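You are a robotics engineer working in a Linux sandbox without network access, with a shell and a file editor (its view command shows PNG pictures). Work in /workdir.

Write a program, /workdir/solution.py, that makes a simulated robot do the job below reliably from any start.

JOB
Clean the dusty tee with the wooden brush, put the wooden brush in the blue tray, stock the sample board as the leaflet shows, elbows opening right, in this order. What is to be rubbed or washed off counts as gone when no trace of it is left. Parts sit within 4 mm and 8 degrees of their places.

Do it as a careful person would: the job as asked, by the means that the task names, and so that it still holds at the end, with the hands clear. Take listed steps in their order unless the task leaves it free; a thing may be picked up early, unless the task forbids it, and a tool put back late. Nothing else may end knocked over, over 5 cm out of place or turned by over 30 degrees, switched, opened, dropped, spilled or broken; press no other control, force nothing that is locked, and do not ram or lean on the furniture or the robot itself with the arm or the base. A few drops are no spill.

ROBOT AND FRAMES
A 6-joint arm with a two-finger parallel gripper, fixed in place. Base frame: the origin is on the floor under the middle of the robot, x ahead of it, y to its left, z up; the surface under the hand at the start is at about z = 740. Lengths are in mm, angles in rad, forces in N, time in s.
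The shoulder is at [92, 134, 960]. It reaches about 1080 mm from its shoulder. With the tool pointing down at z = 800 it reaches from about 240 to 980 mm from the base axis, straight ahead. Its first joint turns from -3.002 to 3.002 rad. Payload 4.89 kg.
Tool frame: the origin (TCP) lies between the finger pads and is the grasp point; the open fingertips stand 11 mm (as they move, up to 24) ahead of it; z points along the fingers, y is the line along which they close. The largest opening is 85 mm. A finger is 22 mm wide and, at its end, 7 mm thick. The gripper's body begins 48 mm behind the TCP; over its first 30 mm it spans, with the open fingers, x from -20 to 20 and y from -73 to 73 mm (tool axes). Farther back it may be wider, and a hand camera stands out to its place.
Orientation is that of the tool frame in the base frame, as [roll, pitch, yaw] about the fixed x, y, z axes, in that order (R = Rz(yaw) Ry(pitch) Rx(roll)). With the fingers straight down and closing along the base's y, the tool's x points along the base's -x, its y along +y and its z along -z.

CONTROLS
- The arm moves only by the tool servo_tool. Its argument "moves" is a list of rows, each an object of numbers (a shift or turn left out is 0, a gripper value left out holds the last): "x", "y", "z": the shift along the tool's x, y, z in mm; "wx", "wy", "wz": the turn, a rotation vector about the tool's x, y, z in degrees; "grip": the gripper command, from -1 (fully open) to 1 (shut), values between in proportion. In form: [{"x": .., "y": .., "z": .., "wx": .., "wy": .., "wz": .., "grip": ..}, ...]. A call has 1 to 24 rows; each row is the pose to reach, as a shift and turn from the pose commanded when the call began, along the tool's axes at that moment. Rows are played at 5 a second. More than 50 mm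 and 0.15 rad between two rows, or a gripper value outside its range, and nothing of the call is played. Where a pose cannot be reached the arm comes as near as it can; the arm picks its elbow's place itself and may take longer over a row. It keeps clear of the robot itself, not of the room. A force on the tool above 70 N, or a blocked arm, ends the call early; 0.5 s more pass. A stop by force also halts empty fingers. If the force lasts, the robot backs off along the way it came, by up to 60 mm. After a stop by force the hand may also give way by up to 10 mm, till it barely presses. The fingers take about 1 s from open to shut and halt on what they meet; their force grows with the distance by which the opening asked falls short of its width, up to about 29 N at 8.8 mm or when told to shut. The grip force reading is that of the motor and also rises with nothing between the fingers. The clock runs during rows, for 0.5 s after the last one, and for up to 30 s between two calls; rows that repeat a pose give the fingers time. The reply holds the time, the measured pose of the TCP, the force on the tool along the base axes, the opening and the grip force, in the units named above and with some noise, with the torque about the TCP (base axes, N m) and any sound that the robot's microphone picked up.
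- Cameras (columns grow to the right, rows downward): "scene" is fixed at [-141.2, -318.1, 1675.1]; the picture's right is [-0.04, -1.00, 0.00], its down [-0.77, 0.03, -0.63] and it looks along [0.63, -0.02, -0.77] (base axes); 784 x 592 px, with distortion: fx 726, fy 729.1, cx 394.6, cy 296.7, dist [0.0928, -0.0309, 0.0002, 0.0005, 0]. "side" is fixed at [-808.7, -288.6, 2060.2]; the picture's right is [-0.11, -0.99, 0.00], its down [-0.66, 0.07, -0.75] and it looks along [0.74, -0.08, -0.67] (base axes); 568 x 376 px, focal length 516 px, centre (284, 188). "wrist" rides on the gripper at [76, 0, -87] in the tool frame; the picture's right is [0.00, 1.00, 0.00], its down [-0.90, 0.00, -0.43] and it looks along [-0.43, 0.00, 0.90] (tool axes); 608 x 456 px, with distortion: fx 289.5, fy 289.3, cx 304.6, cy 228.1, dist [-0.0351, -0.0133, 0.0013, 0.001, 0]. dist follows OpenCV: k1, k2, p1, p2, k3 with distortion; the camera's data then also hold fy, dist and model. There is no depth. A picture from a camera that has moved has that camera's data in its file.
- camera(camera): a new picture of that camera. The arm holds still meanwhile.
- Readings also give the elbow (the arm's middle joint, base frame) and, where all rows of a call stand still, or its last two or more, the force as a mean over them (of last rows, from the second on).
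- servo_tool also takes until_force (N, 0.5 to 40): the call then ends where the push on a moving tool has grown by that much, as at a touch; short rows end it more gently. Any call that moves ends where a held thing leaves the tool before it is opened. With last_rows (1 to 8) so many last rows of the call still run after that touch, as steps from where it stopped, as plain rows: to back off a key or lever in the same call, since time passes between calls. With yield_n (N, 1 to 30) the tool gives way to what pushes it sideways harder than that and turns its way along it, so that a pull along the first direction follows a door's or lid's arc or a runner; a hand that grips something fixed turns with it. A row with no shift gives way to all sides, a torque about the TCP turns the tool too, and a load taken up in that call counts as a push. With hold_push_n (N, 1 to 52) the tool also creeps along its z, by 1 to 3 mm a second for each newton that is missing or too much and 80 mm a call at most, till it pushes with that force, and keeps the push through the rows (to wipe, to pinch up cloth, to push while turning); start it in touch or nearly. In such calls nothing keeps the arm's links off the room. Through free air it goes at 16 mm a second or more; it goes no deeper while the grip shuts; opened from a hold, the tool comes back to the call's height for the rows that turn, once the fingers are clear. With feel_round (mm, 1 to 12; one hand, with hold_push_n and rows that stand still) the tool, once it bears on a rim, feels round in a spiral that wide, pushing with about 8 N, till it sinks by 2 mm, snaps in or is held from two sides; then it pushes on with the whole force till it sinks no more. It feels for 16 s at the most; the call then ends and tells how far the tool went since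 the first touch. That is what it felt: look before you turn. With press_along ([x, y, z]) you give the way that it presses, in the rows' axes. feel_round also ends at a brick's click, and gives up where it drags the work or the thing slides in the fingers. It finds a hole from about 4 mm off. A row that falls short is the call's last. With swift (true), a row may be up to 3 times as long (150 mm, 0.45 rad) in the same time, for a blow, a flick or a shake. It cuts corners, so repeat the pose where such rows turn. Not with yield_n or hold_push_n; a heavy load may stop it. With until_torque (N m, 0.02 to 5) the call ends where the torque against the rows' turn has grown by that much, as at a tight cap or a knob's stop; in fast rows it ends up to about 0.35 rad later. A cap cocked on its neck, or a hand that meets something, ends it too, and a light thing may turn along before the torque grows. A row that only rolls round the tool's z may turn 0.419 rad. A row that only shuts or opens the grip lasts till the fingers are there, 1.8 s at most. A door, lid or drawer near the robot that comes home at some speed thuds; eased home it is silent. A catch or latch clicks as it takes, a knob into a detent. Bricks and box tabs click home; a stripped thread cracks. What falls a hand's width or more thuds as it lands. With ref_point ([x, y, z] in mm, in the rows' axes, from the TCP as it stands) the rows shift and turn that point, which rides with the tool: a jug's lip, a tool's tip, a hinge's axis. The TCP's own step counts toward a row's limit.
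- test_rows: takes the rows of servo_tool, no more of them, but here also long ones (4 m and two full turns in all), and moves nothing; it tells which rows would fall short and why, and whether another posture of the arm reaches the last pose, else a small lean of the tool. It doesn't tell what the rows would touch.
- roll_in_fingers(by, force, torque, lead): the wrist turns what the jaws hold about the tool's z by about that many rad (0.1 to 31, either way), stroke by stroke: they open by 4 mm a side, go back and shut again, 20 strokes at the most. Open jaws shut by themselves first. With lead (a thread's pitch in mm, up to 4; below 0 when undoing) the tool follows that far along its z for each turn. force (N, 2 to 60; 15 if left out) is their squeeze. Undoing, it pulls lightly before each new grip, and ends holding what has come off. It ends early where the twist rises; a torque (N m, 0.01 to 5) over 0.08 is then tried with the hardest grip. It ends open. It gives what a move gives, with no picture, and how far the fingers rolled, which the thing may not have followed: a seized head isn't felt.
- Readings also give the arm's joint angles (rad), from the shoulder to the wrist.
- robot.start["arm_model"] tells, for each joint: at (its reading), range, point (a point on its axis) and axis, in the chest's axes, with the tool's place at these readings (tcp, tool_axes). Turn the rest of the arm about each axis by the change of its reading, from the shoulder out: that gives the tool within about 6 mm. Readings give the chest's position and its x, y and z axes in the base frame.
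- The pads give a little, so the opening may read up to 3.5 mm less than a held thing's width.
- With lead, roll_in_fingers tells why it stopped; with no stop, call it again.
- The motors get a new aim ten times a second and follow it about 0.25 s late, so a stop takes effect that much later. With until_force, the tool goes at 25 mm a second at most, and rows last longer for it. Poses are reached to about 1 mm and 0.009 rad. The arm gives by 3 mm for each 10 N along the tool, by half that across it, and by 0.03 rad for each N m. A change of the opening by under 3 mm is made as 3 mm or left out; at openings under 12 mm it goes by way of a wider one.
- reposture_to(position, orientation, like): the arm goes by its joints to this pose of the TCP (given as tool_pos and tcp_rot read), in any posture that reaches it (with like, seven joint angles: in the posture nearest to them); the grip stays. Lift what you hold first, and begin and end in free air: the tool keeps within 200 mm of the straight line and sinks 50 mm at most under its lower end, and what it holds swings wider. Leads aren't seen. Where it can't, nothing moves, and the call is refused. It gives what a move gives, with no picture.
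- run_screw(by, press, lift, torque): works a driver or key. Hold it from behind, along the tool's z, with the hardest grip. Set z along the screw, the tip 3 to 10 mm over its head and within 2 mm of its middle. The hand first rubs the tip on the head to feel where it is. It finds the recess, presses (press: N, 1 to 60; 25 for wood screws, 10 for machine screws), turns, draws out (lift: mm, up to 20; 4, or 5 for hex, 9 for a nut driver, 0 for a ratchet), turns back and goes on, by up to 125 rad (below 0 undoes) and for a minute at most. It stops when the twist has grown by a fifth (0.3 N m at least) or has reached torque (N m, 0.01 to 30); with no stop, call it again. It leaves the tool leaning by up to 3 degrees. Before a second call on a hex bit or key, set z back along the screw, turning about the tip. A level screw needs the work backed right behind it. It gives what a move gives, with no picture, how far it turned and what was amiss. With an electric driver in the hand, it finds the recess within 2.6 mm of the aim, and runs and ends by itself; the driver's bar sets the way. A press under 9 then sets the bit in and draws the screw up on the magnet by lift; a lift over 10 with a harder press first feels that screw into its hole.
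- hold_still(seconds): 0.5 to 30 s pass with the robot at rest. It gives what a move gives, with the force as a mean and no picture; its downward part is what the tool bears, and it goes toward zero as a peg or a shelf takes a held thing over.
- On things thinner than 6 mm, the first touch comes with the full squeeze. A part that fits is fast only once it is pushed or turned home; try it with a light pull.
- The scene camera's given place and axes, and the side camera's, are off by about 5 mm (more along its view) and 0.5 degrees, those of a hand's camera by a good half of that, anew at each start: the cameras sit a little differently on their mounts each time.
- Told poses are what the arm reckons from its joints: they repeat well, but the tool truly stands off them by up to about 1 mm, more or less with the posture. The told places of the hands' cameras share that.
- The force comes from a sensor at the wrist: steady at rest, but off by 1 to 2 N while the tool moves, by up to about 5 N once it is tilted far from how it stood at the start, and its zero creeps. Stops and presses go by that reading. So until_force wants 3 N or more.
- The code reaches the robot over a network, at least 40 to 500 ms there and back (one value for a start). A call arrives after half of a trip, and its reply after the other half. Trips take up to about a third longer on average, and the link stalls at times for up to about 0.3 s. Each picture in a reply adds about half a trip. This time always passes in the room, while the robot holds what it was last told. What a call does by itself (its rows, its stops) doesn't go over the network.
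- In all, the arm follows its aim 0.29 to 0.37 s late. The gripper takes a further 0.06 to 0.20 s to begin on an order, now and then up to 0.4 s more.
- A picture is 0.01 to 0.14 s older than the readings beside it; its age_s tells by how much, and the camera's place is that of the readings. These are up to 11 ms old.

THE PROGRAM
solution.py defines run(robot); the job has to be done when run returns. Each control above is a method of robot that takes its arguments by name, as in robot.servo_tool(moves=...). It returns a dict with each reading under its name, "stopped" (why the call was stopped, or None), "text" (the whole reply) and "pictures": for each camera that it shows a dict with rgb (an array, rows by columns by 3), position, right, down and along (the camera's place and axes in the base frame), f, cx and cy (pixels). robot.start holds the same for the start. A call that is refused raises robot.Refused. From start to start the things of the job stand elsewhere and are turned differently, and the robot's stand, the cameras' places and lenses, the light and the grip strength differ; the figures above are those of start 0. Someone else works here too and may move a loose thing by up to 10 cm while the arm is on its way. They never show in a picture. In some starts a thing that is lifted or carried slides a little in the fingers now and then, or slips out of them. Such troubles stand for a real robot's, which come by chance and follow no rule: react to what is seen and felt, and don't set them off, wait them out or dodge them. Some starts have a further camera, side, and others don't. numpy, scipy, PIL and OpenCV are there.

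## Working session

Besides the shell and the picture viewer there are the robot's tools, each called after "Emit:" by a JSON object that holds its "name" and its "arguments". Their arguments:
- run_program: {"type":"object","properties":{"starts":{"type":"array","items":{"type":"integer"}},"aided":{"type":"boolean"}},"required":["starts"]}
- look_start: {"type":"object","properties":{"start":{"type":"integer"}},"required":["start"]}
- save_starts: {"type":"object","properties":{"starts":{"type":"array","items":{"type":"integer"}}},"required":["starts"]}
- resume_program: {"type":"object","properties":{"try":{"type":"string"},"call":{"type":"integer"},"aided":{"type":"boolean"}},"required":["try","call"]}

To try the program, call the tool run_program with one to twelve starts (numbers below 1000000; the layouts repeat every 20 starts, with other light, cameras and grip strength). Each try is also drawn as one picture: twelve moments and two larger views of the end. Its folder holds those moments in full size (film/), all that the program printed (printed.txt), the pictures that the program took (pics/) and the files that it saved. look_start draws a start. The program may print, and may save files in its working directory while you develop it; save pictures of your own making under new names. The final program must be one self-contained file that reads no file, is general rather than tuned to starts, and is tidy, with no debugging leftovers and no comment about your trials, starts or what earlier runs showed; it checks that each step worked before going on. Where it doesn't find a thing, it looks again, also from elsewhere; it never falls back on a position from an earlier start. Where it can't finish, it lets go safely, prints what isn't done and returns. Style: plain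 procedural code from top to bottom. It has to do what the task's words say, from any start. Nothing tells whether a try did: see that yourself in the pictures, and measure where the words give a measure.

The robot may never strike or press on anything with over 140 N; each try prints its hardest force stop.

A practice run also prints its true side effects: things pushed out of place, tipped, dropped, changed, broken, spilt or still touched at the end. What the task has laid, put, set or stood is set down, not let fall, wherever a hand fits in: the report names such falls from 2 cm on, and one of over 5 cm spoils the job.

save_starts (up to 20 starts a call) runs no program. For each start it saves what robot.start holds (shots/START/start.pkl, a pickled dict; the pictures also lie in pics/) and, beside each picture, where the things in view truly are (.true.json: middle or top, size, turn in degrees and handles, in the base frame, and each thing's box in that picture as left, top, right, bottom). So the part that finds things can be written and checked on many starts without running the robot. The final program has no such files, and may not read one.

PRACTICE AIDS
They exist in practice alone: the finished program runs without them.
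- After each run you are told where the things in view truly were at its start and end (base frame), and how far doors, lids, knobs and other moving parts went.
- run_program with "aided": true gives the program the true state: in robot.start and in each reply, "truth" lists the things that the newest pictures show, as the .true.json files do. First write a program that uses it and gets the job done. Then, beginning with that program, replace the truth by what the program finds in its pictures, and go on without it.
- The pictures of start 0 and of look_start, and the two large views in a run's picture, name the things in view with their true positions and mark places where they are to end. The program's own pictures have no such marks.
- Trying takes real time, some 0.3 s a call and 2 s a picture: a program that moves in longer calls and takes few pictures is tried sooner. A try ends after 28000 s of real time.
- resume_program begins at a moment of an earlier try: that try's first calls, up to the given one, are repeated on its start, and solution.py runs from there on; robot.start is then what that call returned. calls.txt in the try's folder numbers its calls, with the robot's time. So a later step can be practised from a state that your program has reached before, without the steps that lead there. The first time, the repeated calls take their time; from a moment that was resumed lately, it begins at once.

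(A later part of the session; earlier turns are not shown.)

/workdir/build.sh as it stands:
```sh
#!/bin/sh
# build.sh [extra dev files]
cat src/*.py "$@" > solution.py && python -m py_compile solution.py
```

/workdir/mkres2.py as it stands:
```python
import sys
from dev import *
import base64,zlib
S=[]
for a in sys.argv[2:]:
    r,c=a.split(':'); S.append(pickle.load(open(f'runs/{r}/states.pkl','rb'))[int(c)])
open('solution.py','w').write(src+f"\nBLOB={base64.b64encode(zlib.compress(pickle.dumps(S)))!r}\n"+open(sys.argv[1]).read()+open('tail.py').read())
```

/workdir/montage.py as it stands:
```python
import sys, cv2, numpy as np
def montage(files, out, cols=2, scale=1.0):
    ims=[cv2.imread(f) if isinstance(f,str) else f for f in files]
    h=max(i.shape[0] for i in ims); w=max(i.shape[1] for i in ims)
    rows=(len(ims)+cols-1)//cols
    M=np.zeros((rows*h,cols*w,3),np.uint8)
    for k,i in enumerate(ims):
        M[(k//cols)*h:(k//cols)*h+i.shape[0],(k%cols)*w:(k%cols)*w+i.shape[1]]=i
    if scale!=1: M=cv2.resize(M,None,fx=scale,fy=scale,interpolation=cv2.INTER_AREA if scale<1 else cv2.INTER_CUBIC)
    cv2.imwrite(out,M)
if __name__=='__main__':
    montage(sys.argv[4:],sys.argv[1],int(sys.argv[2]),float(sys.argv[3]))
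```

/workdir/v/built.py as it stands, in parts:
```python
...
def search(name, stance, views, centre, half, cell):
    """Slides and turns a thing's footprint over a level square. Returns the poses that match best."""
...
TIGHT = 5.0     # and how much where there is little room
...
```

```bash
cd /workdir
(python plantest.py 0 1 2 3 4 5 6 7 8 9 > v/p1.txt &  python plantest.py 10 11 12 13 14 15 16 17 18 19 > v/p2.txt; wait); cat v/p1.txt v/p2.txt | cut -c1-330
```

```text
0 brush:16a0>0a0 dusty t:45a0>45a0 brush:45a0>45a0 dusty t:45a0>45a0 brush:45a0>45a0 brush:0a0>0a3 dusty t:0a0>0a0 large t:40a0>50a0 large e:40a0>50a0 large e:0a0>0a0 dusty t:0a0>0a0 coupler:45a0>45a0 small e:35a0>55a0 4225 12s
1 brush:2a0>0a0 dusty t:45a0>45a0 brush:45a0>45a0 dusty t:45a0>45a0 brush:45a0>45a0 brush:0a0>0a0 dusty t:0a0>0a0 large t:36a0>50a0 large e:45a0>45a2 large e:0a0>0a0 dusty t:0a0>0a0 coupler:40a0>50a0 small e:35a0>55a0 4303 12s
2 brush:12a0>0a0 dusty t:45a0>45a0 brush:45a0>45a0 dusty t:45a0>45a0 brush:45a0>45a0 brush:0a0>0a3 dusty t:0a0>0a0 large t:40a0>50a0 large e:30a0>60a0 large e:0a0>0a0 dusty t:0a0>0a0 coupler:45a0>45a0 small e:35a0>55a0 4357 13s
3 brush:14a0>20a0 dusty t:35a0>55a0 brush:45a0>45a0 dusty t:45a0>45a0 brush:45a0>45a0 brush:0a0>0a3 dusty t:0a0>0a0 large t:45a0>45a0 large e:27a0>55a0 large e:0a0>0a0 dusty t:0a0>0a0 coupler:45a0>45a0 small e:35a0>55a0 4166 13s
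4 brush:10a0>0a0 dusty t:35a0>55a0 brush:45a0>45a0 dusty t:45a0>45a0 brush:45a0>45a0 brush:0a0>0a3 dusty t:0a0>0a0 large t:45a0>45a0 large e:40a0>50a0 large e:0a0>0a0 dusty t:0a0>0a0 coupler:35a0>55a0 small e:35a0>55a0 4198 12s
5 brush:28a0>20a0 dusty t:45a0>45a0 brush:45a0>45a0 dusty t:45a0>45a0 brush:45a0>45a0 brush:0a0>0a3 dusty t:0a0>0a0 large t:40a0>50a0 large e:35a0>55a0 large e:0a0>0a0 dusty t:0a0>0a0 coupler:35a0>55a0 small e:35a0>55a0 4269 16s
6 brush:2a0>10a1 dusty t:45a0>45a0 brush:45a0>45a0 dusty t:45a0>45a0 brush:45a0>45a0 brush:0a0>0a3 dusty t:0a0>0a0 large t:45a0>45a4 large e:45a0>45a2 large e:0a0>0a0 dusty t:0a0>0a0 coupler:45a0>45a0 small e:35a0>55a0 4214 13s
7 brush:6a0>0a0 dusty t:45a0>45a0 brush:45a0>45a0 dusty t:45a0>45a0 brush:45a0>45a0 brush:0a0>0a3 dusty t:0a0>0a0 large t:0a0>0a0STAGE large t:30a0>60a0 large t:0a0>0a0 large e:40a0>50a0 large e:0a0>0a0 dusty t:0a0>0a0 coupler:40a0>50a0 small e:35a0>55a0 4463 31s
8 brush:6a0>0a0 dusty t:45a0>45a0 brush:45a0>45a0 dusty t:45a0>45a0 brush:45a0>45a0 brush:0a0>0a3 dusty t:0a0>0a0 large t:30a0>60a0 large t:0a0>0a0 large e:40a0>50a0 large e:0a0>0a0 dusty t:0a0>0a0 coupler:40a0>50a0 small e:35a0>55a0 4439 14s
9 brush:17a0>10a0 dusty t:45a0>45a0 brush:45a0>45a0 dusty t:45a0>45a0 brush:45a0>45a0 brush:0a0>0a3 dusty t:0a0>0a0 large t:40a0>50a0 large e:45a0>45a2 large e:0a0>0a0 dusty t:0a0>0a0 coupler:45a0>45a0 small e:35a0>55a0 4249 11s
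10 brush:8a0>20a0 dusty t:35a0>55a0 brush:45a0>45a0 dusty t:45a0>45a0 brush:45a0>45a0 brush:0a0>0a3 dusty t:0a0>0a0 large t:30a0>60a0 large t:0a0>0a0 large e:30a0>60a0 large e:0a0>0a0 dusty t:0a0>0a0 coupler:45a0>45a0 small e:35a0>55a0 4435 14s
11 brush:12a0>0a0 dusty t:45a0>45a0 brush:45a0>45a0 dusty t:45a0>45a0 brush:45a0>45a0 brush:0a0>0a0 dusty t:0a0>0a0 large t:20a0>20a0STAGE large t:40a0>50a0 large e:45a0>45a2 large e:0a0>0a0 dusty t:0a0>0a0 coupler:40a0>50a0 small e:35a0>55a0 4397 31s
12 brush:1a0>0a0 dusty t:45a0>45a0 brush:45a0>45a0 dusty t:45a0>45a0 brush:45a0>45a0 brush:0a0>0a0 dusty t:0a0>0a0 large t:40a0>50a0 large e:45a0>45a2 large e:0a0>0a0 dusty t:0a0>0a0 coupler:40a0>50a0 small e:35a0>55a0 4276 12s
13 brush:16a3>36a0 dusty t:45a0>45a0 brush:45a0>45a0 dusty t:45a0>45a0 brush:45a0>45a0 brush:0a0>0a3 dusty t:0a0>0a0 large t:45a0>45a5 large e:45a0>45a2 large e:0a0>0a0 dusty t:0a0>0a0 coupler:40a0>50a0 small e:35a0>55a0 4404 15s
14 brush:9a8>10a0 dusty t:35a0>55a0 brush:45a0>45a0 dusty t:45a0>45a0 brush:45a0>45a0 brush:0a0>0a3 dusty t:0a0>0a0 large t:45a0>45a0 large e:30a0>60a0 large e:0a0>0a0 dusty t:0a0>0a0 coupler:35a0>55a0 small e:30a0>60a0 small e:0a0>0a0 4379 16s
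15 brush:3a0>0a0 dusty t:20a0>70a0 brush:45a0>45a0 dusty t:45a0>45a0 brush:45a0>45a0 brush:0a0>0a3 dusty t:0a0>0a0 large t:30a0>60a0 large t:0a0>0a0 large e:40a0>50a1 large e:0a0>0a0 dusty t:0a0>0a0 coupler:45a0>45a0 small e:35a0>55a0 4482 14s
16 brush:3a0>0a0 dusty t:45a0>45a0 brush:45a0>45a0 dusty t:45a0>45a0 brush:45a0>45a0 brush:0a0>0a3 dusty t:0a0>0a0 large t:40a0>50a0 large e:35a0>55a0 large e:0a0>0a0 dusty t:0a0>0a0 coupler:35a0>55a0 small e:30a0>60a0 small e:0a0>0a0 4469 14s
17 brush:17a0>20a0 dusty t:45a0>45a0 brush:45a0>45a0 dusty t:45a0>45a0 brush:45a0>45a0 brush:0a0>0a3 dusty t:0a0>0a0 large t:0a0>0a0STAGE large t:40a0>50a0 large e:35a0>55a0 large e:0a0>0a0 dusty t:0a0>0a0 coupler:45a0>45a0 small e:30a0>60a0 small e:0a0>0a0 4366 31s
18 brush:2a0>0a0 dusty t:45a0>45a0 brush:45a0>45a0 dusty t:45a0>45a0 brush:45a0>45a0 brush:0a0>0a3 dusty t:0a0>0a0 large t:0a0>0a0STAGE large t:40a0>50a0 large e:40a0>50a0 large e:0a0>0a0 dusty t:0a0>0a0 coupler:40a0>50a0 small e:30a0>60a0 small e:0a0>0a0 4449 31s
19 brush:7a0>0a0 dusty t:35a0>55a0 brush:45a0>45a0 dusty t:45a0>45a0 brush:45a0>45a0 brush:0a0>0a3 dusty t:0a0>0a0 large t:0a0>0a0STAGE large t:40a0>50a0 large e:40a0>50a0 large e:0a0>0a0 dusty t:0a0>0a0 coupler:35a0>55a0 small e:35a0>55a0 4261 28s
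```

```bash
cd /workdir && ./build.sh tail.py tail_fault.py && awk 'length>120' src/*.py | head; python -m pyflakes src/../v/built.py 2>&1 | head
```

```text
python3.13: No module named pyflakes
```

Emit:
{"name": "run_program", "arguments": {"starts": [201,202,207,211,214,215,216,217,218,219]}}

```text
start 201: the program ran to its end; ended at 1426 s after 767 calls; force stops 0; side effects: none; picture: runs/062_start201/film.png
truly, at the start (base frame, mm): wooden brush middle [633.0, -574.0, 757.0], turned 90.0 degrees; dusty tee middle [533.0, -380.0, 753.0], turned -117.0 degrees; sample tray top [356.0, -643.0, 744.0], turned -119.0 degrees; large sample tee middle [878.0, -103.0, 756.0], turned -23.0 degrees; large sample elbow middle [579.0, -270.0, 756.0], turned -120.0 degrees; small sample coupler middle [649.0, -190.0, 753.0], turned -24.0 degrees; small sample elbow middle [733.0, -145.0, 753.0], turned -114.0 degrees
truly, at the end (base frame, mm): wooden brush middle [368.0, -650.0, 750.0], turned 151.0 degrees; dusty tee middle [758.0, -319.0, 779.0], turned -135.0 degrees; sample tray top [356.0, -643.0, 744.0], turned -119.0 degrees; large sample tee middle [777.0, -409.0, 783.0], turned 45.0 degrees; large sample elbow middle [684.0, -501.0, 783.0], turned 37.0 degrees; small sample coupler middle [680.0, -396.0, 777.0], turned 76.0 degrees; small sample elbow middle [599.0, -477.0, 779.0], turned 40.0 degrees; brush rest middle [491.0, -567.0, 750.0], turned -35.0 degrees; sample board leaflet middle [916.0, -646.0, 873.0], turned -134.0 degrees; blue tray middle [356.0, -643.0, 750.0], turned -119.0 degrees
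Done: the tee is brushed, the brush is in the tray and the board is stocked.
end t 1426 calls 767 pics 237 real 643

start 202: the program ran to its end; ended at 2201 s after 1079 calls; force stops 0; side effects: none; picture: runs/062_start202/film.png
truly, at the start (base frame, mm): wooden brush middle [513.0, -447.0, 763.0], turned -52.0 degrees; dusty tee middle [485.0, -286.0, 753.0], turned 45.0 degrees; sample tray top [398.0, -562.0, 744.0], turned -133.0 degrees; large sample tee middle [889.0, -151.0, 756.0], turned -31.0 degrees; large sample elbow middle [549.0, -225.0, 756.0], turned -130.0 degrees; small sample coupler middle [637.0, -82.0, 753.0], turned -66.0 degrees; small sample elbow middle [715.0, -11.0, 753.0], turned -179.0 degrees; brush rest middle [462.0, -404.0, 750.0], turned -30.0 degrees; blue tray middle [398.0, -562.0, 750.0], turned -133.0 degrees
truly, at the end (base frame, mm): wooden brush middle [406.0, -571.0, 750.0], turned 137.0 degrees; dusty tee middle [757.0, -178.0, 779.0], turned -135.0 degrees; sample tray top [398.0, -562.0, 744.0], turned -133.0 degrees; large sample tee middle [776.0, -268.0, 783.0], turned 45.0 degrees; large sample elbow middle [683.0, -359.0, 783.0], turned -136.0 degrees; small sample coupler middle [679.0, -255.0, 777.0], turned 148.0 degrees; small sample elbow middle [600.0, -336.0, 779.0], turned 37.0 degrees; sample board leaflet middle [848.0, -489.0, 873.0], turned -131.0 degrees; brush rest middle [462.0, -405.0, 750.0], turned -30.0 degrees; blue tray middle [398.0, -562.0, 750.0], turned -133.0 degrees
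Done: the tee is brushed, the brush is in the tray and the board is stocked.
end t 2200 calls 1079 pics 322 real 1010

start 207: the program ran to its end; ended at 2045 s after 995 calls; force stops 0; side effects: none; picture: runs/062_start207/film.png
truly, at the start (base frame, mm): wooden brush middle [553.0, -609.0, 755.0], turned -138.0 degrees; dusty tee middle [413.0, -347.0, 753.0], turned -51.0 degrees; sample tray top [387.0, -743.0, 744.0], turned -147.0 degrees; large sample tee middle [790.0, -188.0, 756.0], turned 71.0 degrees; large sample elbow middle [523.0, -288.0, 756.0], turned -170.0 degrees; small sample coupler middle [584.0, -231.0, 753.0], turned -40.0 degrees; small sample elbow middle [640.0, -145.0, 753.0], turned 49.0 degrees
truly, at the end (base frame, mm): wooden brush middle [394.0, -753.0, 750.0], turned 123.0 degrees; dusty tee middle [686.0, -319.0, 779.0], turned -135.0 degrees; sample tray top [387.0, -743.0, 744.0], turned -147.0 degrees; large sample tee middle [706.0, -409.0, 783.0], turned 44.0 degrees; large sample elbow middle [614.0, -501.0, 783.0], turned -135.0 degrees; small sample coupler middle [609.0, -397.0, 777.0], turned -20.0 degrees; small sample elbow middle [529.0, -477.0, 779.0], turned 37.0 degrees; brush rest middle [440.0, -564.0, 750.0], turned -30.0 degrees; sample board leaflet middle [866.0, -594.0, 873.0], turned -144.0 degrees; blue tray middle [387.0, -743.0, 750.0], turned -147.0 degrees
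Done: the tee is brushed, the brush is in the tray and the board is stocked.
end t 2045 calls 995 pics 311 real 767

start 211: the program ran to its end; ended at 2222 s after 1006 calls; force stops 0; side effects: none; picture: runs/062_start211/film.png
truly, at the start (base frame, mm): wooden brush middle [616.0, -628.0, 754.0], turned 80.0 degrees; dusty tee middle [473.0, -444.0, 753.0], turned -20.0 degrees; sample tray top [470.0, -746.0, 744.0], turned -124.0 degrees; large sample tee middle [1007.0, -192.0, 756.0], turned -165.0 degrees; large sample elbow middle [593.0, -321.0, 756.0], turned -104.0 degrees; small sample coupler middle [668.0, -263.0, 753.0], turned -28.0 degrees; small sample elbow middle [760.0, -145.0, 753.0], turned 69.0 degrees; brush rest middle [515.0, -602.0, 750.0], turned -43.0 degrees
truly, at the end (base frame, mm): wooden brush middle [481.0, -753.0, 750.0], turned 146.0 degrees; dusty tee middle [792.0, -355.0, 779.0], turned -135.0 degrees; sample tray top [470.0, -746.0, 744.0], turned -124.0 degrees; large sample tee middle [812.0, -444.0, 783.0], turned 46.0 degrees; large sample elbow middle [720.0, -537.0, 783.0], turned 28.0 degrees; small sample coupler middle [715.0, -432.0, 777.0], turned -131.0 degrees; small sample elbow middle [635.0, -513.0, 779.0], turned 39.0 degrees; brush rest middle [515.0, -602.0, 750.0], turned -43.0 degrees; blue tray middle [470.0, -746.0, 750.0], turned -124.0 degrees; sample board leaflet middle [966.0, -664.0, 873.0], turned -135.0 degrees
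Done: the tee is brushed, the brush is in the tray and the board is stocked.
end t 2222 calls 1006 pics 308 real 876

start 214: the program ran to its end; ended at 1741 s after 869 calls; force stops 0; side effects: none; picture: runs/062_start214/film.png
truly, at the start (base frame, mm): wooden brush middle [349.0, -579.0, 765.0], turned -37.0 degrees; dusty tee middle [378.0, -349.0, 753.0], turned 8.0 degrees; sample tray top [280.0, -599.0, 744.0], turned -135.0 degrees; large sample tee middle [778.0, -117.0, 756.0], turned -61.0 degrees; large sample elbow middle [471.0, -255.0, 756.0], turned 35.0 degrees; small sample coupler middle [562.0, -213.0, 753.0], turned -27.0 degrees; small sample elbow middle [574.0, -120.0, 753.0], turned -36.0 degrees
truly, at the end (base frame, mm): wooden brush middle [289.0, -608.0, 750.0], turned 135.0 degrees; dusty tee middle [651.0, -284.0, 779.0], turned 45.0 degrees; sample tray top [280.0, -599.0, 744.0], turned -135.0 degrees; large sample tee middle [670.0, -374.0, 783.0], turned 45.0 degrees; large sample elbow middle [577.0, -466.0, 783.0], turned 38.0 degrees; small sample coupler middle [573.0, -362.0, 777.0], turned -152.0 degrees; small sample elbow middle [493.0, -442.0, 779.0], turned 38.0 degrees; brush rest middle [367.0, -525.0, 750.0], turned -62.0 degrees; sample board leaflet middle [805.0, -525.0, 873.0], turned -118.0 degrees; blue tray middle [280.0, -599.0, 750.0], turned -135.0 degrees
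Done: the tee is brushed, the brush is in the tray and the board is stocked.
end t 1740 calls 869 pics 262 real 688

start 215: the program ran to its end; ended at 1920 s after 1048 calls; force stops 0; side effects: none; picture: runs/062_start215/film.png
truly, at the start (base frame, mm): wooden brush middle [504.0, -512.0, 765.0], turned 16.0 degrees; dusty tee middle [517.0, -145.0, 753.0], turned 143.0 degrees; sample tray top [453.0, -551.0, 744.0], turned -132.0 degrees; large sample tee middle [862.0, 42.0, 756.0], turned 145.0 degrees; large sample elbow middle [568.0, -228.0, 756.0], turned -152.0 degrees; small sample coupler middle [612.0, -109.0, 753.0], turned -4.0 degrees; small sample elbow middle [744.0, -23.0, 753.0], turned -54.0 degrees
truly, at the end (base frame, mm): wooden brush middle [462.0, -559.0, 750.0], turned -42.0 degrees; dusty tee middle [757.0, -178.0, 779.0], turned 45.0 degrees; sample tray top [453.0, -551.0, 744.0], turned -132.0 degrees; large sample tee middle [776.0, -268.0, 783.0], turned 45.0 degrees; large sample elbow middle [684.0, -360.0, 783.0], turned -136.0 degrees; small sample coupler middle [679.0, -256.0, 777.0], turned 43.0 degrees; small sample elbow middle [600.0, -336.0, 779.0], turned 39.0 degrees; sample board leaflet middle [842.0, -475.0, 873.0], turned -137.0 degrees; brush rest middle [523.0, -457.0, 750.0], turned -32.0 degrees; blue tray middle [453.0, -551.0, 750.0], turned -132.0 degrees
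Done: the tee is brushed, the brush is in the tray and the board is stocked.
end t 1920 calls 1048 pics 318 real 774

start 216: the program ran to its end; ended at 1895 s after 856 calls; force stops 0; side effects: none; picture: runs/062_start216/film.png
truly, at the start (base frame, mm): wooden brush middle [549.0, -556.0, 763.0], turned -125.0 degrees; dusty tee middle [446.0, -369.0, 753.0], turned 120.0 degrees; sample tray top [434.0, -618.0, 744.0], turned -124.0 degrees; large sample tee middle [1014.0, -279.0, 756.0], turned -61.0 degrees; large sample elbow middle [544.0, -214.0, 756.0], turned 173.0 degrees; small sample coupler middle [637.0, -189.0, 753.0], turned -25.0 degrees; small sample elbow middle [837.0, -119.0, 753.0], turned -174.0 degrees
truly, at the end (base frame, mm): wooden brush middle [443.0, -625.0, 750.0], turned -35.0 degrees; dusty tee middle [757.0, -248.0, 779.0], turned 45.0 degrees; sample tray top [434.0, -618.0, 744.0], turned -124.0 degrees; large sample tee middle [776.0, -338.0, 783.0], turned 45.0 degrees; large sample elbow middle [684.0, -430.0, 783.0], turned -136.0 degrees; small sample coupler middle [680.0, -326.0, 777.0], turned 45.0 degrees; small sample elbow middle [599.0, -407.0, 779.0], turned -134.0 degrees; brush rest middle [492.0, -517.0, 750.0], turned -24.0 degrees; sample board leaflet middle [886.0, -605.0, 873.0], turned -131.0 degrees; blue tray middle [434.0, -618.0, 750.0], turned -124.0 degrees
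Done: the tee is brushed, the brush is in the tray and the board is stocked.
end t 1895 calls 856 pics 258 real 726

start 217: the program ran to its end; ended at 1997 s after 919 calls; force stops 0; side effects: none; picture: runs/062_start217/film.png
truly, at the start (base frame, mm): wooden brush middle [555.0, -516.0, 763.0], turned 3.0 degrees; dusty tee middle [501.0, -322.0, 753.0], turned -80.0 degrees; sample tray top [403.0, -605.0, 744.0], turned -141.0 degrees; large sample tee middle [830.0, -165.0, 756.0], turned 106.0 degrees; large sample elbow middle [570.0, -255.0, 756.0], turned 139.0 degrees; small sample coupler middle [618.0, -202.0, 753.0], turned -54.0 degrees; small sample elbow middle [711.0, -93.0, 753.0], turned -31.0 degrees
truly, at the end (base frame, mm): wooden brush middle [410.0, -615.0, 750.0], turned -51.0 degrees; dusty tee middle [757.0, -248.0, 779.0], turned -135.0 degrees; sample tray top [403.0, -605.0, 744.0], turned -141.0 degrees; large sample tee middle [776.0, -338.0, 783.0], turned 45.0 degrees; large sample elbow middle [684.0, -430.0, 783.0], turned -136.0 degrees; small sample coupler middle [679.0, -326.0, 777.0], turned 56.0 degrees; small sample elbow middle [599.0, -406.0, 779.0], turned 38.0 degrees; brush rest middle [498.0, -487.0, 750.0], turned -35.0 degrees; sample board leaflet middle [850.0, -659.0, 873.0], turned -134.0 degrees; blue tray middle [403.0, -605.0, 750.0], turned -141.0 degrees
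Done: the tee is brushed, the brush is in the tray and the board is stocked.
end t 1997 calls 919 pics 277 real 753

start 218: the program ran to its end; ended at 1626 s after 738 calls; force stops 0; side effects: none; picture: runs/062_start218/film.png
truly, at the start (base frame, mm): wooden brush middle [488.0, -505.0, 758.0], turned -60.0 degrees; dusty tee middle [353.0, -367.0, 753.0], turned -84.0 degrees; sample tray top [270.0, -629.0, 744.0], turned -133.0 degrees; large sample tee middle [831.0, -207.0, 756.0], turned 44.0 degrees; large sample elbow middle [474.0, -241.0, 756.0], turned -103.0 degrees; small sample coupler middle [567.0, -163.0, 753.0], turned -57.0 degrees; small sample elbow middle [735.0, -104.0, 753.0], turned -167.0 degrees
truly, at the end (base frame, mm): wooden brush middle [276.0, -638.0, 750.0], turned 138.0 degrees; dusty tee middle [651.0, -283.0, 779.0], turned 46.0 degrees; sample tray top [270.0, -629.0, 744.0], turned -133.0 degrees; large sample tee middle [671.0, -373.0, 783.0], turned 45.0 degrees; large sample elbow middle [578.0, -466.0, 783.0], turned 37.0 degrees; small sample coupler middle [573.0, -362.0, 777.0], turned -126.0 degrees; small sample elbow middle [493.0, -442.0, 779.0], turned 38.0 degrees; sample board leaflet middle [691.0, -639.0, 873.0], turned -137.0 degrees; brush rest middle [385.0, -527.0, 750.0], turned -36.0 degrees; blue tray middle [270.0, -629.0, 750.0], turned -133.0 degrees
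Done: the tee is brushed, the brush is in the tray and the board is stocked.
end t 1626 calls 738 pics 226 real 676

start 219: the program ran to its end; ended at 1462 s after 679 calls; force stops 0; side effects: none; picture: runs/062_start219/film.png
truly, at the start (base frame, mm): wooden brush middle [426.0, -563.0, 764.0], turned 54.0 degrees; dusty tee middle [490.0, -366.0, 753.0], turned 87.0 degrees; sample tray top [347.0, -619.0, 744.0], turned -144.0 degrees; large sample tee middle [865.0, -208.0, 756.0], turned 138.0 degrees; large sample elbow middle [546.0, -253.0, 756.0], turned -41.0 degrees; small sample coupler middle [622.0, -212.0, 753.0], turned -29.0 degrees; small sample elbow middle [703.0, -112.0, 753.0], turned 109.0 degrees
truly, at the end (base frame, mm): wooden brush middle [354.0, -629.0, 750.0], turned 126.0 degrees; dusty tee middle [721.0, -283.0, 779.0], turned -135.0 degrees; sample tray top [347.0, -619.0, 744.0], turned -144.0 degrees; large sample tee middle [741.0, -374.0, 783.0], turned 44.0 degrees; large sample elbow middle [649.0, -466.0, 783.0], turned 38.0 degrees; small sample coupler middle [644.0, -362.0, 777.0], turned 33.0 degrees; small sample elbow middle [564.0, -442.0, 779.0], turned 37.0 degrees; sample board leaflet middle [833.0, -613.0, 873.0], turned -146.0 degrees; brush rest middle [401.0, -510.0, 750.0], turned -48.0 degrees; blue tray middle [347.0, -619.0, 750.0], turned -144.0 degrees
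Done: the tee is brushed, the brush is in the tray and the board is stocked.
end t 1462 calls 679 pics 203 real 545
```

```bash
cd /workdir
for s in 201 202 207 211 214 215 216 217 218 219; do f=runs/062_start$s/log.txt; echo $s drops $(grep -c "FAULT drop" $f) shoves $(grep -c "FAULT shove" $f) drags $(grep -c "drag_free ->" $f) tight $(grep -c " s 5.0" $f) ; grep TROUBLE $f | sed 's/.*TROUBLE in [a-z_]* //' | sort | uniq -c | tr '\n' ';' | tr -s ' '; echo; done; ls runs/062_start211/film runs/062_start211; python - <<'E'
import glob,cv2
from montage import montage
fs=sorted(glob.glob('runs/062_start211/pics/*wrist.png'))
montage([cv2.imread(f) for f in (fs[-11],fs[-8],fs[-5],fs[-2])],'v/a.png',2,1.2)
E
```

```text
201 drops 7 shoves 2 drags 1 tight 1
 6 the brush slipped; 1 the coupler slipped;
202 drops 8 shoves 3 drags 0 tight 2
 1 no way to put the brush down; 2 something is in the way of the brush; 2 the brush has slid or drooped in the fingers; 4 the brush is not properly in the jaws; 9 the brush slipped; 1 the dusty tee has moved; 2 the dusty tee slipped;
207 drops 8 shoves 2 drags 0 tight 0
 10 the brush slipped;
211 drops 8 shoves 3 drags 0 tight 0
 1 no way to put the brush down; 1 something is in the way of the brush; 8 the brush slipped; 1 the dusty tee has moved; 1 the dusty tee slipped; 1 the large tee has moved;
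214 drops 8 shoves 3 drags 0 tight 1
 2 the brush has moved; 1 the brush is not properly in the jaws; 10 the brush slipped; 1 the dusty tee slipped;
215 drops 8 shoves 2 drags 0 tight 0
 2 the brush has moved; 2 the brush is not properly in the jaws; 13 the brush slipped;
216 drops 8 shoves 2 drags 0 tight 0
 1 the brush has moved; 8 the brush slipped;
217 drops 8 shoves 1 drags 0 tight 0
 1 the brush has moved; 2 the brush is not properly in the jaws; 9 the brush slipped;
218 drops 6 shoves 1 drags 0 tight 0
 4 the brush slipped; 1 the dusty tee slipped; 1 the small elbow slipped;
219 drops 4 shoves 1 drags 0 tight 0
 1 the brush has slid or drooped in the fingers; 4 the brush slipped;
runs/062_start211:
calls.txt
film
film.png
log.txt
pics
printed.txt
snaps.pkl
solution.py
states.pkl
world.pkl

runs/062_start211/film:
00_0s.png
01_62s.png
02_121s.png
03_206s.png
04_322s.png
05_508s.png
06_780s.png
07_962s.png
08_1193s.png
09_1474s.png
10_1843s.png
11_2222s.png
```

View /workdir/v/a.png

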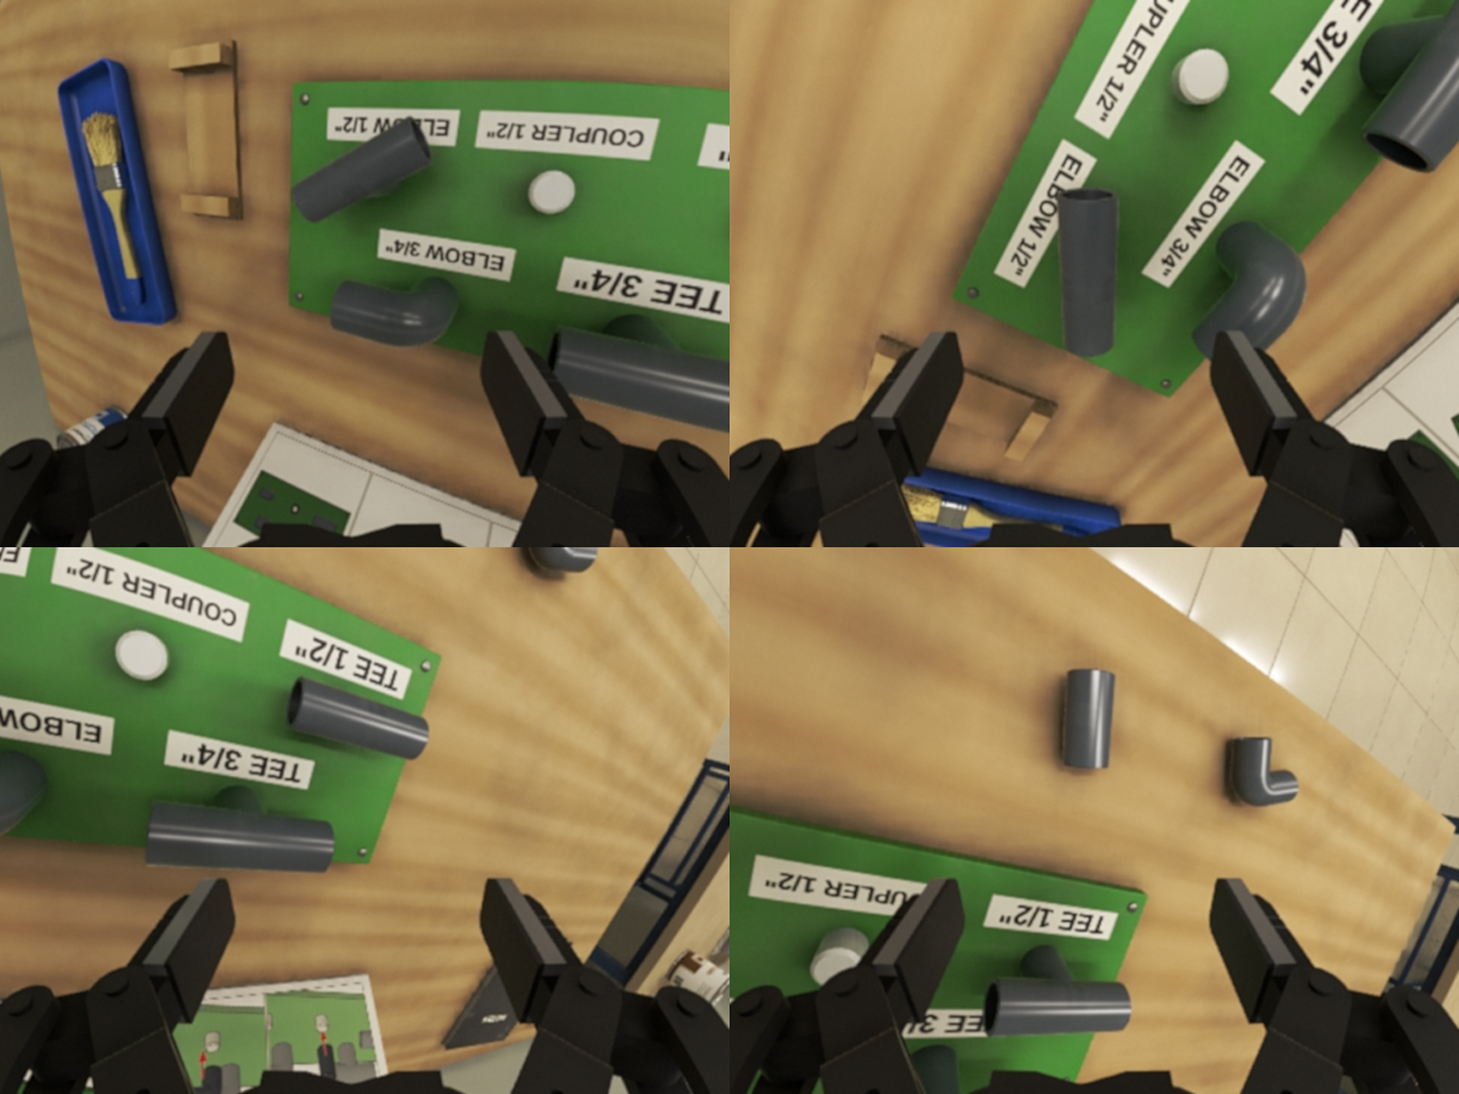

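```bash
cd /workdir && python - <<'E'
import glob,re
for f in sorted(glob.glob('runs/050_*/log.txt'))+sorted(glob.glob('runs/047_*/log.txt')):
    out=[];cur=None
    for l in open(f):
        if '] dust_off' in l: cur=[]; out.append((re.search(r"array\(\[(.*?)\]\)",l).group(1).replace(' ','').replace('.',''),cur))
        m=re.search(r'shade_of -> ([\d.]+)',l)
        if m and cur is not None: cur.append(float(m.group(1)))
    print(f[5:17],' | '.join(f"{w}: "+' '.join(f'{x*100:.0f}' for x in c) for w,c in out))
E
ls runs/062_start211/pics | wc -l; ls runs/062_start211/pics | tail -3; ls *.py | tr '\n' ' '
```

```text
050_start100 -0,-0,-1: 20 13 12 13 | 0,1,0: 41 34 34 32 35 | -0,-1,-0: 28 26 26 28 24 | 1,0,0: 15 9 9 8 | -1,-0,-0: 22 | -1,-0,-0: 15 14 15
050_start105 -0,-0,-1: 12 6 6 6 | 0,1,0: 36 32 31 30 33 32 29 | -0,-1,-0: 38 31 32 31 31 | 1,0,0: 24 16 16 16 | -1,-0,-0: 5 3 3 4
050_start107 -0,-0,-1: 24 15 16 15 | 0,1,0: 45 36 36 37 35 | -0,-1,-0: 26 30 30 33 30 31 31 48 30 | 1,0,0:  | 1,0,0: 17 11 12 11 | -1,-0,-0: 22 17 16 16
050_start108 -0,-0,-1: 10 8 8 8 | 0,1,0: 35 32 33 32 32 32 33 32 33 | -0,-1,-0:  | -0,-1,-0: 36 37 35 37 36 36 36 37 36 | 1,0,0: 26 17 17 18 | -1,-0,-0: 7 5 5 5
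050_start110 -0,-0,-1: 7 5 5 5 | 0,1,0: 40 34 34 34 35 | -0,-1,-0: 24 26 27 27 28 26 27 26 28 | 1,0,0: 23 17 14 14 | -1,-0,-0: 25 17 16 15
050_start111 -0,-0,-1: 15 10 9 8
050_start112 -0,-0,-1: 20 12 14 14 | 0,1,0: 44 35 33 34 35 | -0,-1,-0:  | -0,-1,-0: 28 26 25 26 25 26 28 26 24 | 1,0,0: 20 12 13 14 | -1,-0,-0: 19 15 12 14
050_start113 -0,-0,-1: 6 6 5 6 6 5 | 0,1,0: 32 32 32 33 35 33 | 0,1,0: 32 32 32 | -0,-1,-0: 37 | -0,-1,-0: 37 36 39 37 36 39 38 | -0,-1,-0: 37 | 1,0,0: 27 16 16 15 | -1,-0,-0:  | -1,-0,-0: 6 3 | -1,-0,-0: 4 4
050_start114 -0,-0,-1: 25 18 16 16 | 0,1,0: 44 36 38 35 35 | -0,-1,-0:  | -0,-1,-0: 25 32 | -0,-1,-0: 31 29 31 30 31 31 30 | 1,0,0:  | 1,0,0: 16 12 13 12 | -1,-0,-0: 21 16 14 14
050_start115 -0,-0,-1: 6 4 4 4 | 0,1,0: 33 33 29 32 31 29 | -0,-1,-0: 45 38 38 39 39 | 1,0,0: 23 15 16 19 | -1,-0,-0: 21 18 | -1,-0,-0: 13 15
050_start117 -0,-0,-1: 13 9 9 9 | 0,1,0: 42 35 33 36 35 | -0,-1,-0: 28 30 31 | -0,-1,-0: 26 30 28 32 | -0,-1,-0: 33 33 | 1,0,0: 10 9 8 7 | -1,-0,-0:  | -1,-0,-0: 18 13 12 12
050_start123 -0,-0,-1: 8 5 6 6 | 0,1,0: 39 38 37 37 37 37 36 36 37 | -0,-1,-0: 43 42 41 42 41 42 42 42 41 | 1,0,0: 34 20 20 20 | -1,-0,-0: 8 4 5 4
047_start101 -0,-0,-1: 16 10 9 7 | 0,1,0: 47 44 44 43 44 | 0,1,0: 46 46 46 47 | -0,-1,-0: 44 | -0,-1,-0: 37 36 36 36 | 1,0,0: 11 7 6 6 | -1,-0,-0:  | -1,-0,-0:  | -1,-0,-0: 26 17 19 17
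047_start102 -0,-0,-1: 12 7 8 8 | 0,1,0: 34 33 34 35 | 0,1,0: 34 34 34 | 0,1,0: 34 35 | -0,-1,-0: 39 39 | -0,-1,-0: 45 45 45 | -0,-1,-0: 38 38 | -0,-1,-0: 38 38 | 1,0,0: 29 18 19 17 | -1,-0,-0: 10 6 7 6
047_start103 -0,-0,-1: 8 6 6 8 | -0,-0,-1: 6 | 0,1,0: 29 26 28 30 26 29 25 | -0,-1,-0: 45 | -0,-1,-0:  | -0,-1,-0: 41 40 | -0,-1,-0: 38 38 | 1,0,0: 25 16 16 16 | -1,-0,-0: 17 14 16 15
047_start104 -0,-0,-1: 21 14 15 15 | 0,1,0: 45 35 35 36 35 | -0,-1,-0:  | -0,-1,-0: 26 29 29 29 29 29 28 28 28 | 1,0,0: 18 11 12 10 | -1,-0,-0: 18 14 14 15
047_start106 -0,-0,-1: 13 7 | -0,-0,-1: 8 7 | 0,1,0: 41 33 33 32 32 | -0,-1,-0: 27 29 | -0,-1,-0: 25 | -0,-1,-0: 26 | -0,-1,-0: 26 | -0,-1,-0: 26 25 26 26 | 1,0,0: 15 9 8 6 | -1,-0,-0: 23 14 | -1,-0,-0: 14 17 13
047_start108 
047_start109 -0,-0,-1: 14 8 10 | -0,-0,-1: 10 10 | 0,1,0: 48 44 43 44 44 | 0,1,0: 46 44 45 | 0,1,0: 45 | -0,-1,-0: 36 35 36 36 35 36 36 35 36 | 1,0,0: 10 5 4 5 | -1,-0,-0: 27 18 | -1,-0,-0: 18 18
047_start110 -0,-0,-1: 14 8 8 7 | 0,1,0: 26 23 26 27 28 26 26 25 26 | -0,-1,-0: 42 36 35 35 35 | 1,0,0:  | 1,0,0:  | 1,0,0:  | 1,0,0:  | 1,0,0:  | 1,0,0:  | 1,0,0:  | 1,0,0:  | 1,0,0:  | 1,0,0:  | 1,0,0:  | 1,0,0:  | 1,0,0:  | 1,0,0:  | 1,0,0:  | 1,0,0:  | 1,0,0:  | 1,0,0:  | 1,0,0:  | 1,0,0: 
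047_start115 
047_start116 -0,-0,-1: 11 8 8 8 | 0,1,0: 44 35 35 36 36 | -0,-1,-0: 43 42 42 44 43 42 43 43 43 | 1,0,0: 30 19 20 21 | -1,-0,-0: 9 7 6 6
047_start118 -0,-0,-1: 22 14 17 16 | 0,1,0: 45 36 34 36 | 0,1,0: 33 | -0,-1,-0:  | -0,-1,-0: 30 28 | -0,-1,-0: 29 29 31 30 | -0,-1,-0: 31 30 29 | 1,0,0: 12 10 12 9 | -1,-0,-0:  | -1,-0,-0: 18 13 14 15
047_start119 -0,-0,-1: 15 11 10 10 | 0,1,0: 46 41 42 42 43 42 42 44 44 | -0,-1,-0: 39 32 33 32 32 | 1,0,0: 10 5 6 5 | -1,-0,-0: 24 17 17 16
622
987_wrist.png
989_wrist.json
989_wrist.png
bore.py collect.py crops.py dev.py e1.py e2.py e30.py e31.py e32.py ed.py exp1.py exp20.py exp30.py exp31.py exp32.py exp33.py expc.py expv.py geo.py insp.py lib0.py lib1.py mkres.py mkres2.py montage.py plantest.py rim.py rimv.py slips.py solution.py t1.py t10.py t11.py t12.py t13.py t14.py t15.py t16.py t17.py t18.py t19.py t2.py t20.py t21.py t22.py t23.py t24.py t3.py t30.py t31.py t4.py t5.py t6.py t7.py t8.py t9.py tail.py tail_fault.py teeview.py 
```

```bash
cd /workdir && ./build.sh && python - <<'E'
import ast,re
s=open('solution.py').read(); t=ast.parse(s)
names=[n.name for n in t.body if isinstance(n,(ast.FunctionDef,ast.ClassDef))]
for n in t.body:
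    if isinstance(n,ast.Assign): names+=[x.id for tg in n.targets for x in ast.walk(tg) if isinstance(x,ast.Name)]
    if isinstance(n,(ast.Import,ast.ImportFrom)): names+=[a.asname or a.name for a in n.names]
print('unused',[n for n in set(names) if len(re.findall(r'\b'+n+r'\b',s))<2])
print('dups',[n for n in set(names) if names.count(n)>1])
print(len(s.splitlines()),max(map(len,s.splitlines())))
E
grep -n "open(\|pickle\|truth\|print(\|sleep" solution.py; grep -n "#" solution.py | grep -v "# ----" | cut -c1-170; sed -n '/^def next_move/,/^def standing/p' solution.py
```

```text
unused ['run']
dups ['SOLIDS', 'SHAPES']
1354 120
1348:        print("Done: the tee is brushed, the brush is in the tray and the board is stocked.")
1350:        print(f"Not done: {', '.join(step for step, _ in to_do)} ({error}).")
18:BODY_HALF = (150, 215)  # half the robot's body along x and y
20:hand = {}   # the robot, its arm's measures and its latest readings
21:world = {}  # the pose of each thing that has been found, by name
22:unsettled = set()  # the things that were picked up and have not been set down since
208:# A shape lists its convex pieces, as corner points, under their colours.
237:# The parts in the leaflet's order: kind, radius, length of a leg, and their peg's place on the board.
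253:# The brush lies in its x-y plane with the bristles toward x. A profile lists x, half the width and half the thickness.
260:# The leaflet's origin is the middle of its lower edge, and its prop is on the side of y.
264:# How each thing rests on the table, at a heading of zero.
269:# The boxes that the hand keeps clear of, by their lowest and highest corners.
298:# How strongly a fit is kept from shifting along x, y, z and from turning about them.
805:SLACK = 13.0    # how much wider than a thing the jaws open
806:TIGHT = 5.0     # and how much where there is little room
807:RUN_UP = 55.0   # how far behind a grasp the hand sets out
808:LIFT = 35.0     # how far a thing goes straight up and down
840:    for leg in LEGS[kind]:  # across a leg, leaning along it and clear of the leg next to it
849:    for turn in np.radians(np.arange(0, 360, 22.5)):  # on the flat sides
852:    for along in (Y, -Y) if kind == "coupler" else ():  # end to end
1107:TEE, HOLDER = "dusty tee", "small elbow"    # the tee is brushed on the peg of the part that is stocked last
def next_move(name, goals, halfway, failed):
    """A way to hold a thing and the poses to bring it to: the goals if that will do, else halfway or free spots."""
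    stops = [] if among(name, halfway, 4, 12) else halfway
    for targets, limit in ((goals, 25), (stops, 45), (goals, 55)):
        way = plan(name, world[name], targets, failed, limit)
        if way:
            return way, targets
    targets = loosely(name, [spot for spot in free_spots(name) if plan(name, spot, halfway or goals, limit=25)])
    return plan(name, world[name], targets, failed, 80), targets


def drag_free(name, goals, first_heading):
    """Presses the shut fingertips on a thing that cannot be gripped, and drags it to where it can be."""
    frame, points = world[name], points_of(name, world[name])
    top = frame[:3, 3] + (frame[:3, 0] * 20 + UP * 6 if name == "brush" else UP * PARTS[name][1])
    tools = [backed(pose(top, outward(top) * lean - UP, level(yaw)), fingertip(0) + 10 * lean)
             for lean in (0, 0.3, 0.6) for yaw in range(0, 360, 45)]
    room = lambda shift: min(floor_gap(points + shift), gap(points + shift, name), 0)
    for distance, way in product((14, 30, 60), range(first_heading, first_heading + 360, 30)):
        shifts = np.linspace(0 * UP, level(way) * distance, 7)
        if min(map(room, shifts)) > room(0 * UP) - 1.5 and plan(name, shifted(frame, shifts[-1]), goals):
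            for tool in tools:
                if all(clearance(shifted(tool, shift + UP * 2), 0, name) > 2 for shift in [*shifts, UP * LIFT]):
                    travel(shifted(tool, UP * (LIFT + RUN_UP)))
                    jaws(0)
                    feel(shifted(tool, -UP * 8), 3, 3)
                    play(straight(hand["pose"], shifted(hand["pose"], shifts[-1]), 4), hold_push_n=3,
                         press_along=downward())
                    return lift()
    raise Trouble("no way to take hold of it")


def bring(name, goals, arrived, halfway=()):
    """Moves a thing until it has arrived, and returns whether it had to. goals() gives the poses that will do."""
    failed, trouble = [], None
    for attempt in range(14):
        locate(name)
        if arrived() and name not in unsettled:
            return attempt > 0
        way, targets = next_move(name, goals(), halfway, failed)
        spots = [tips_of(world[name] @ way[0], way[1])] if way else []
        try:
            if way:
                pick(name, *way)
                put(targets)
            else:
                drag_free(name, [*goals(), *halfway, *targets], 100 * attempt)
        except Trouble as error:
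            trouble, failed = error, failed + spots
            let_go()
    raise Trouble(f"the {name} does not get to its place ({trouble})")


def standing(name, peg, leg, headings):
```

```bash
cd /workdir && cp solution.py final_063.py && md5sum solution.py
```

```text
87b708f2c4c79b1321f52d4b73ce1b7c  solution.py
```

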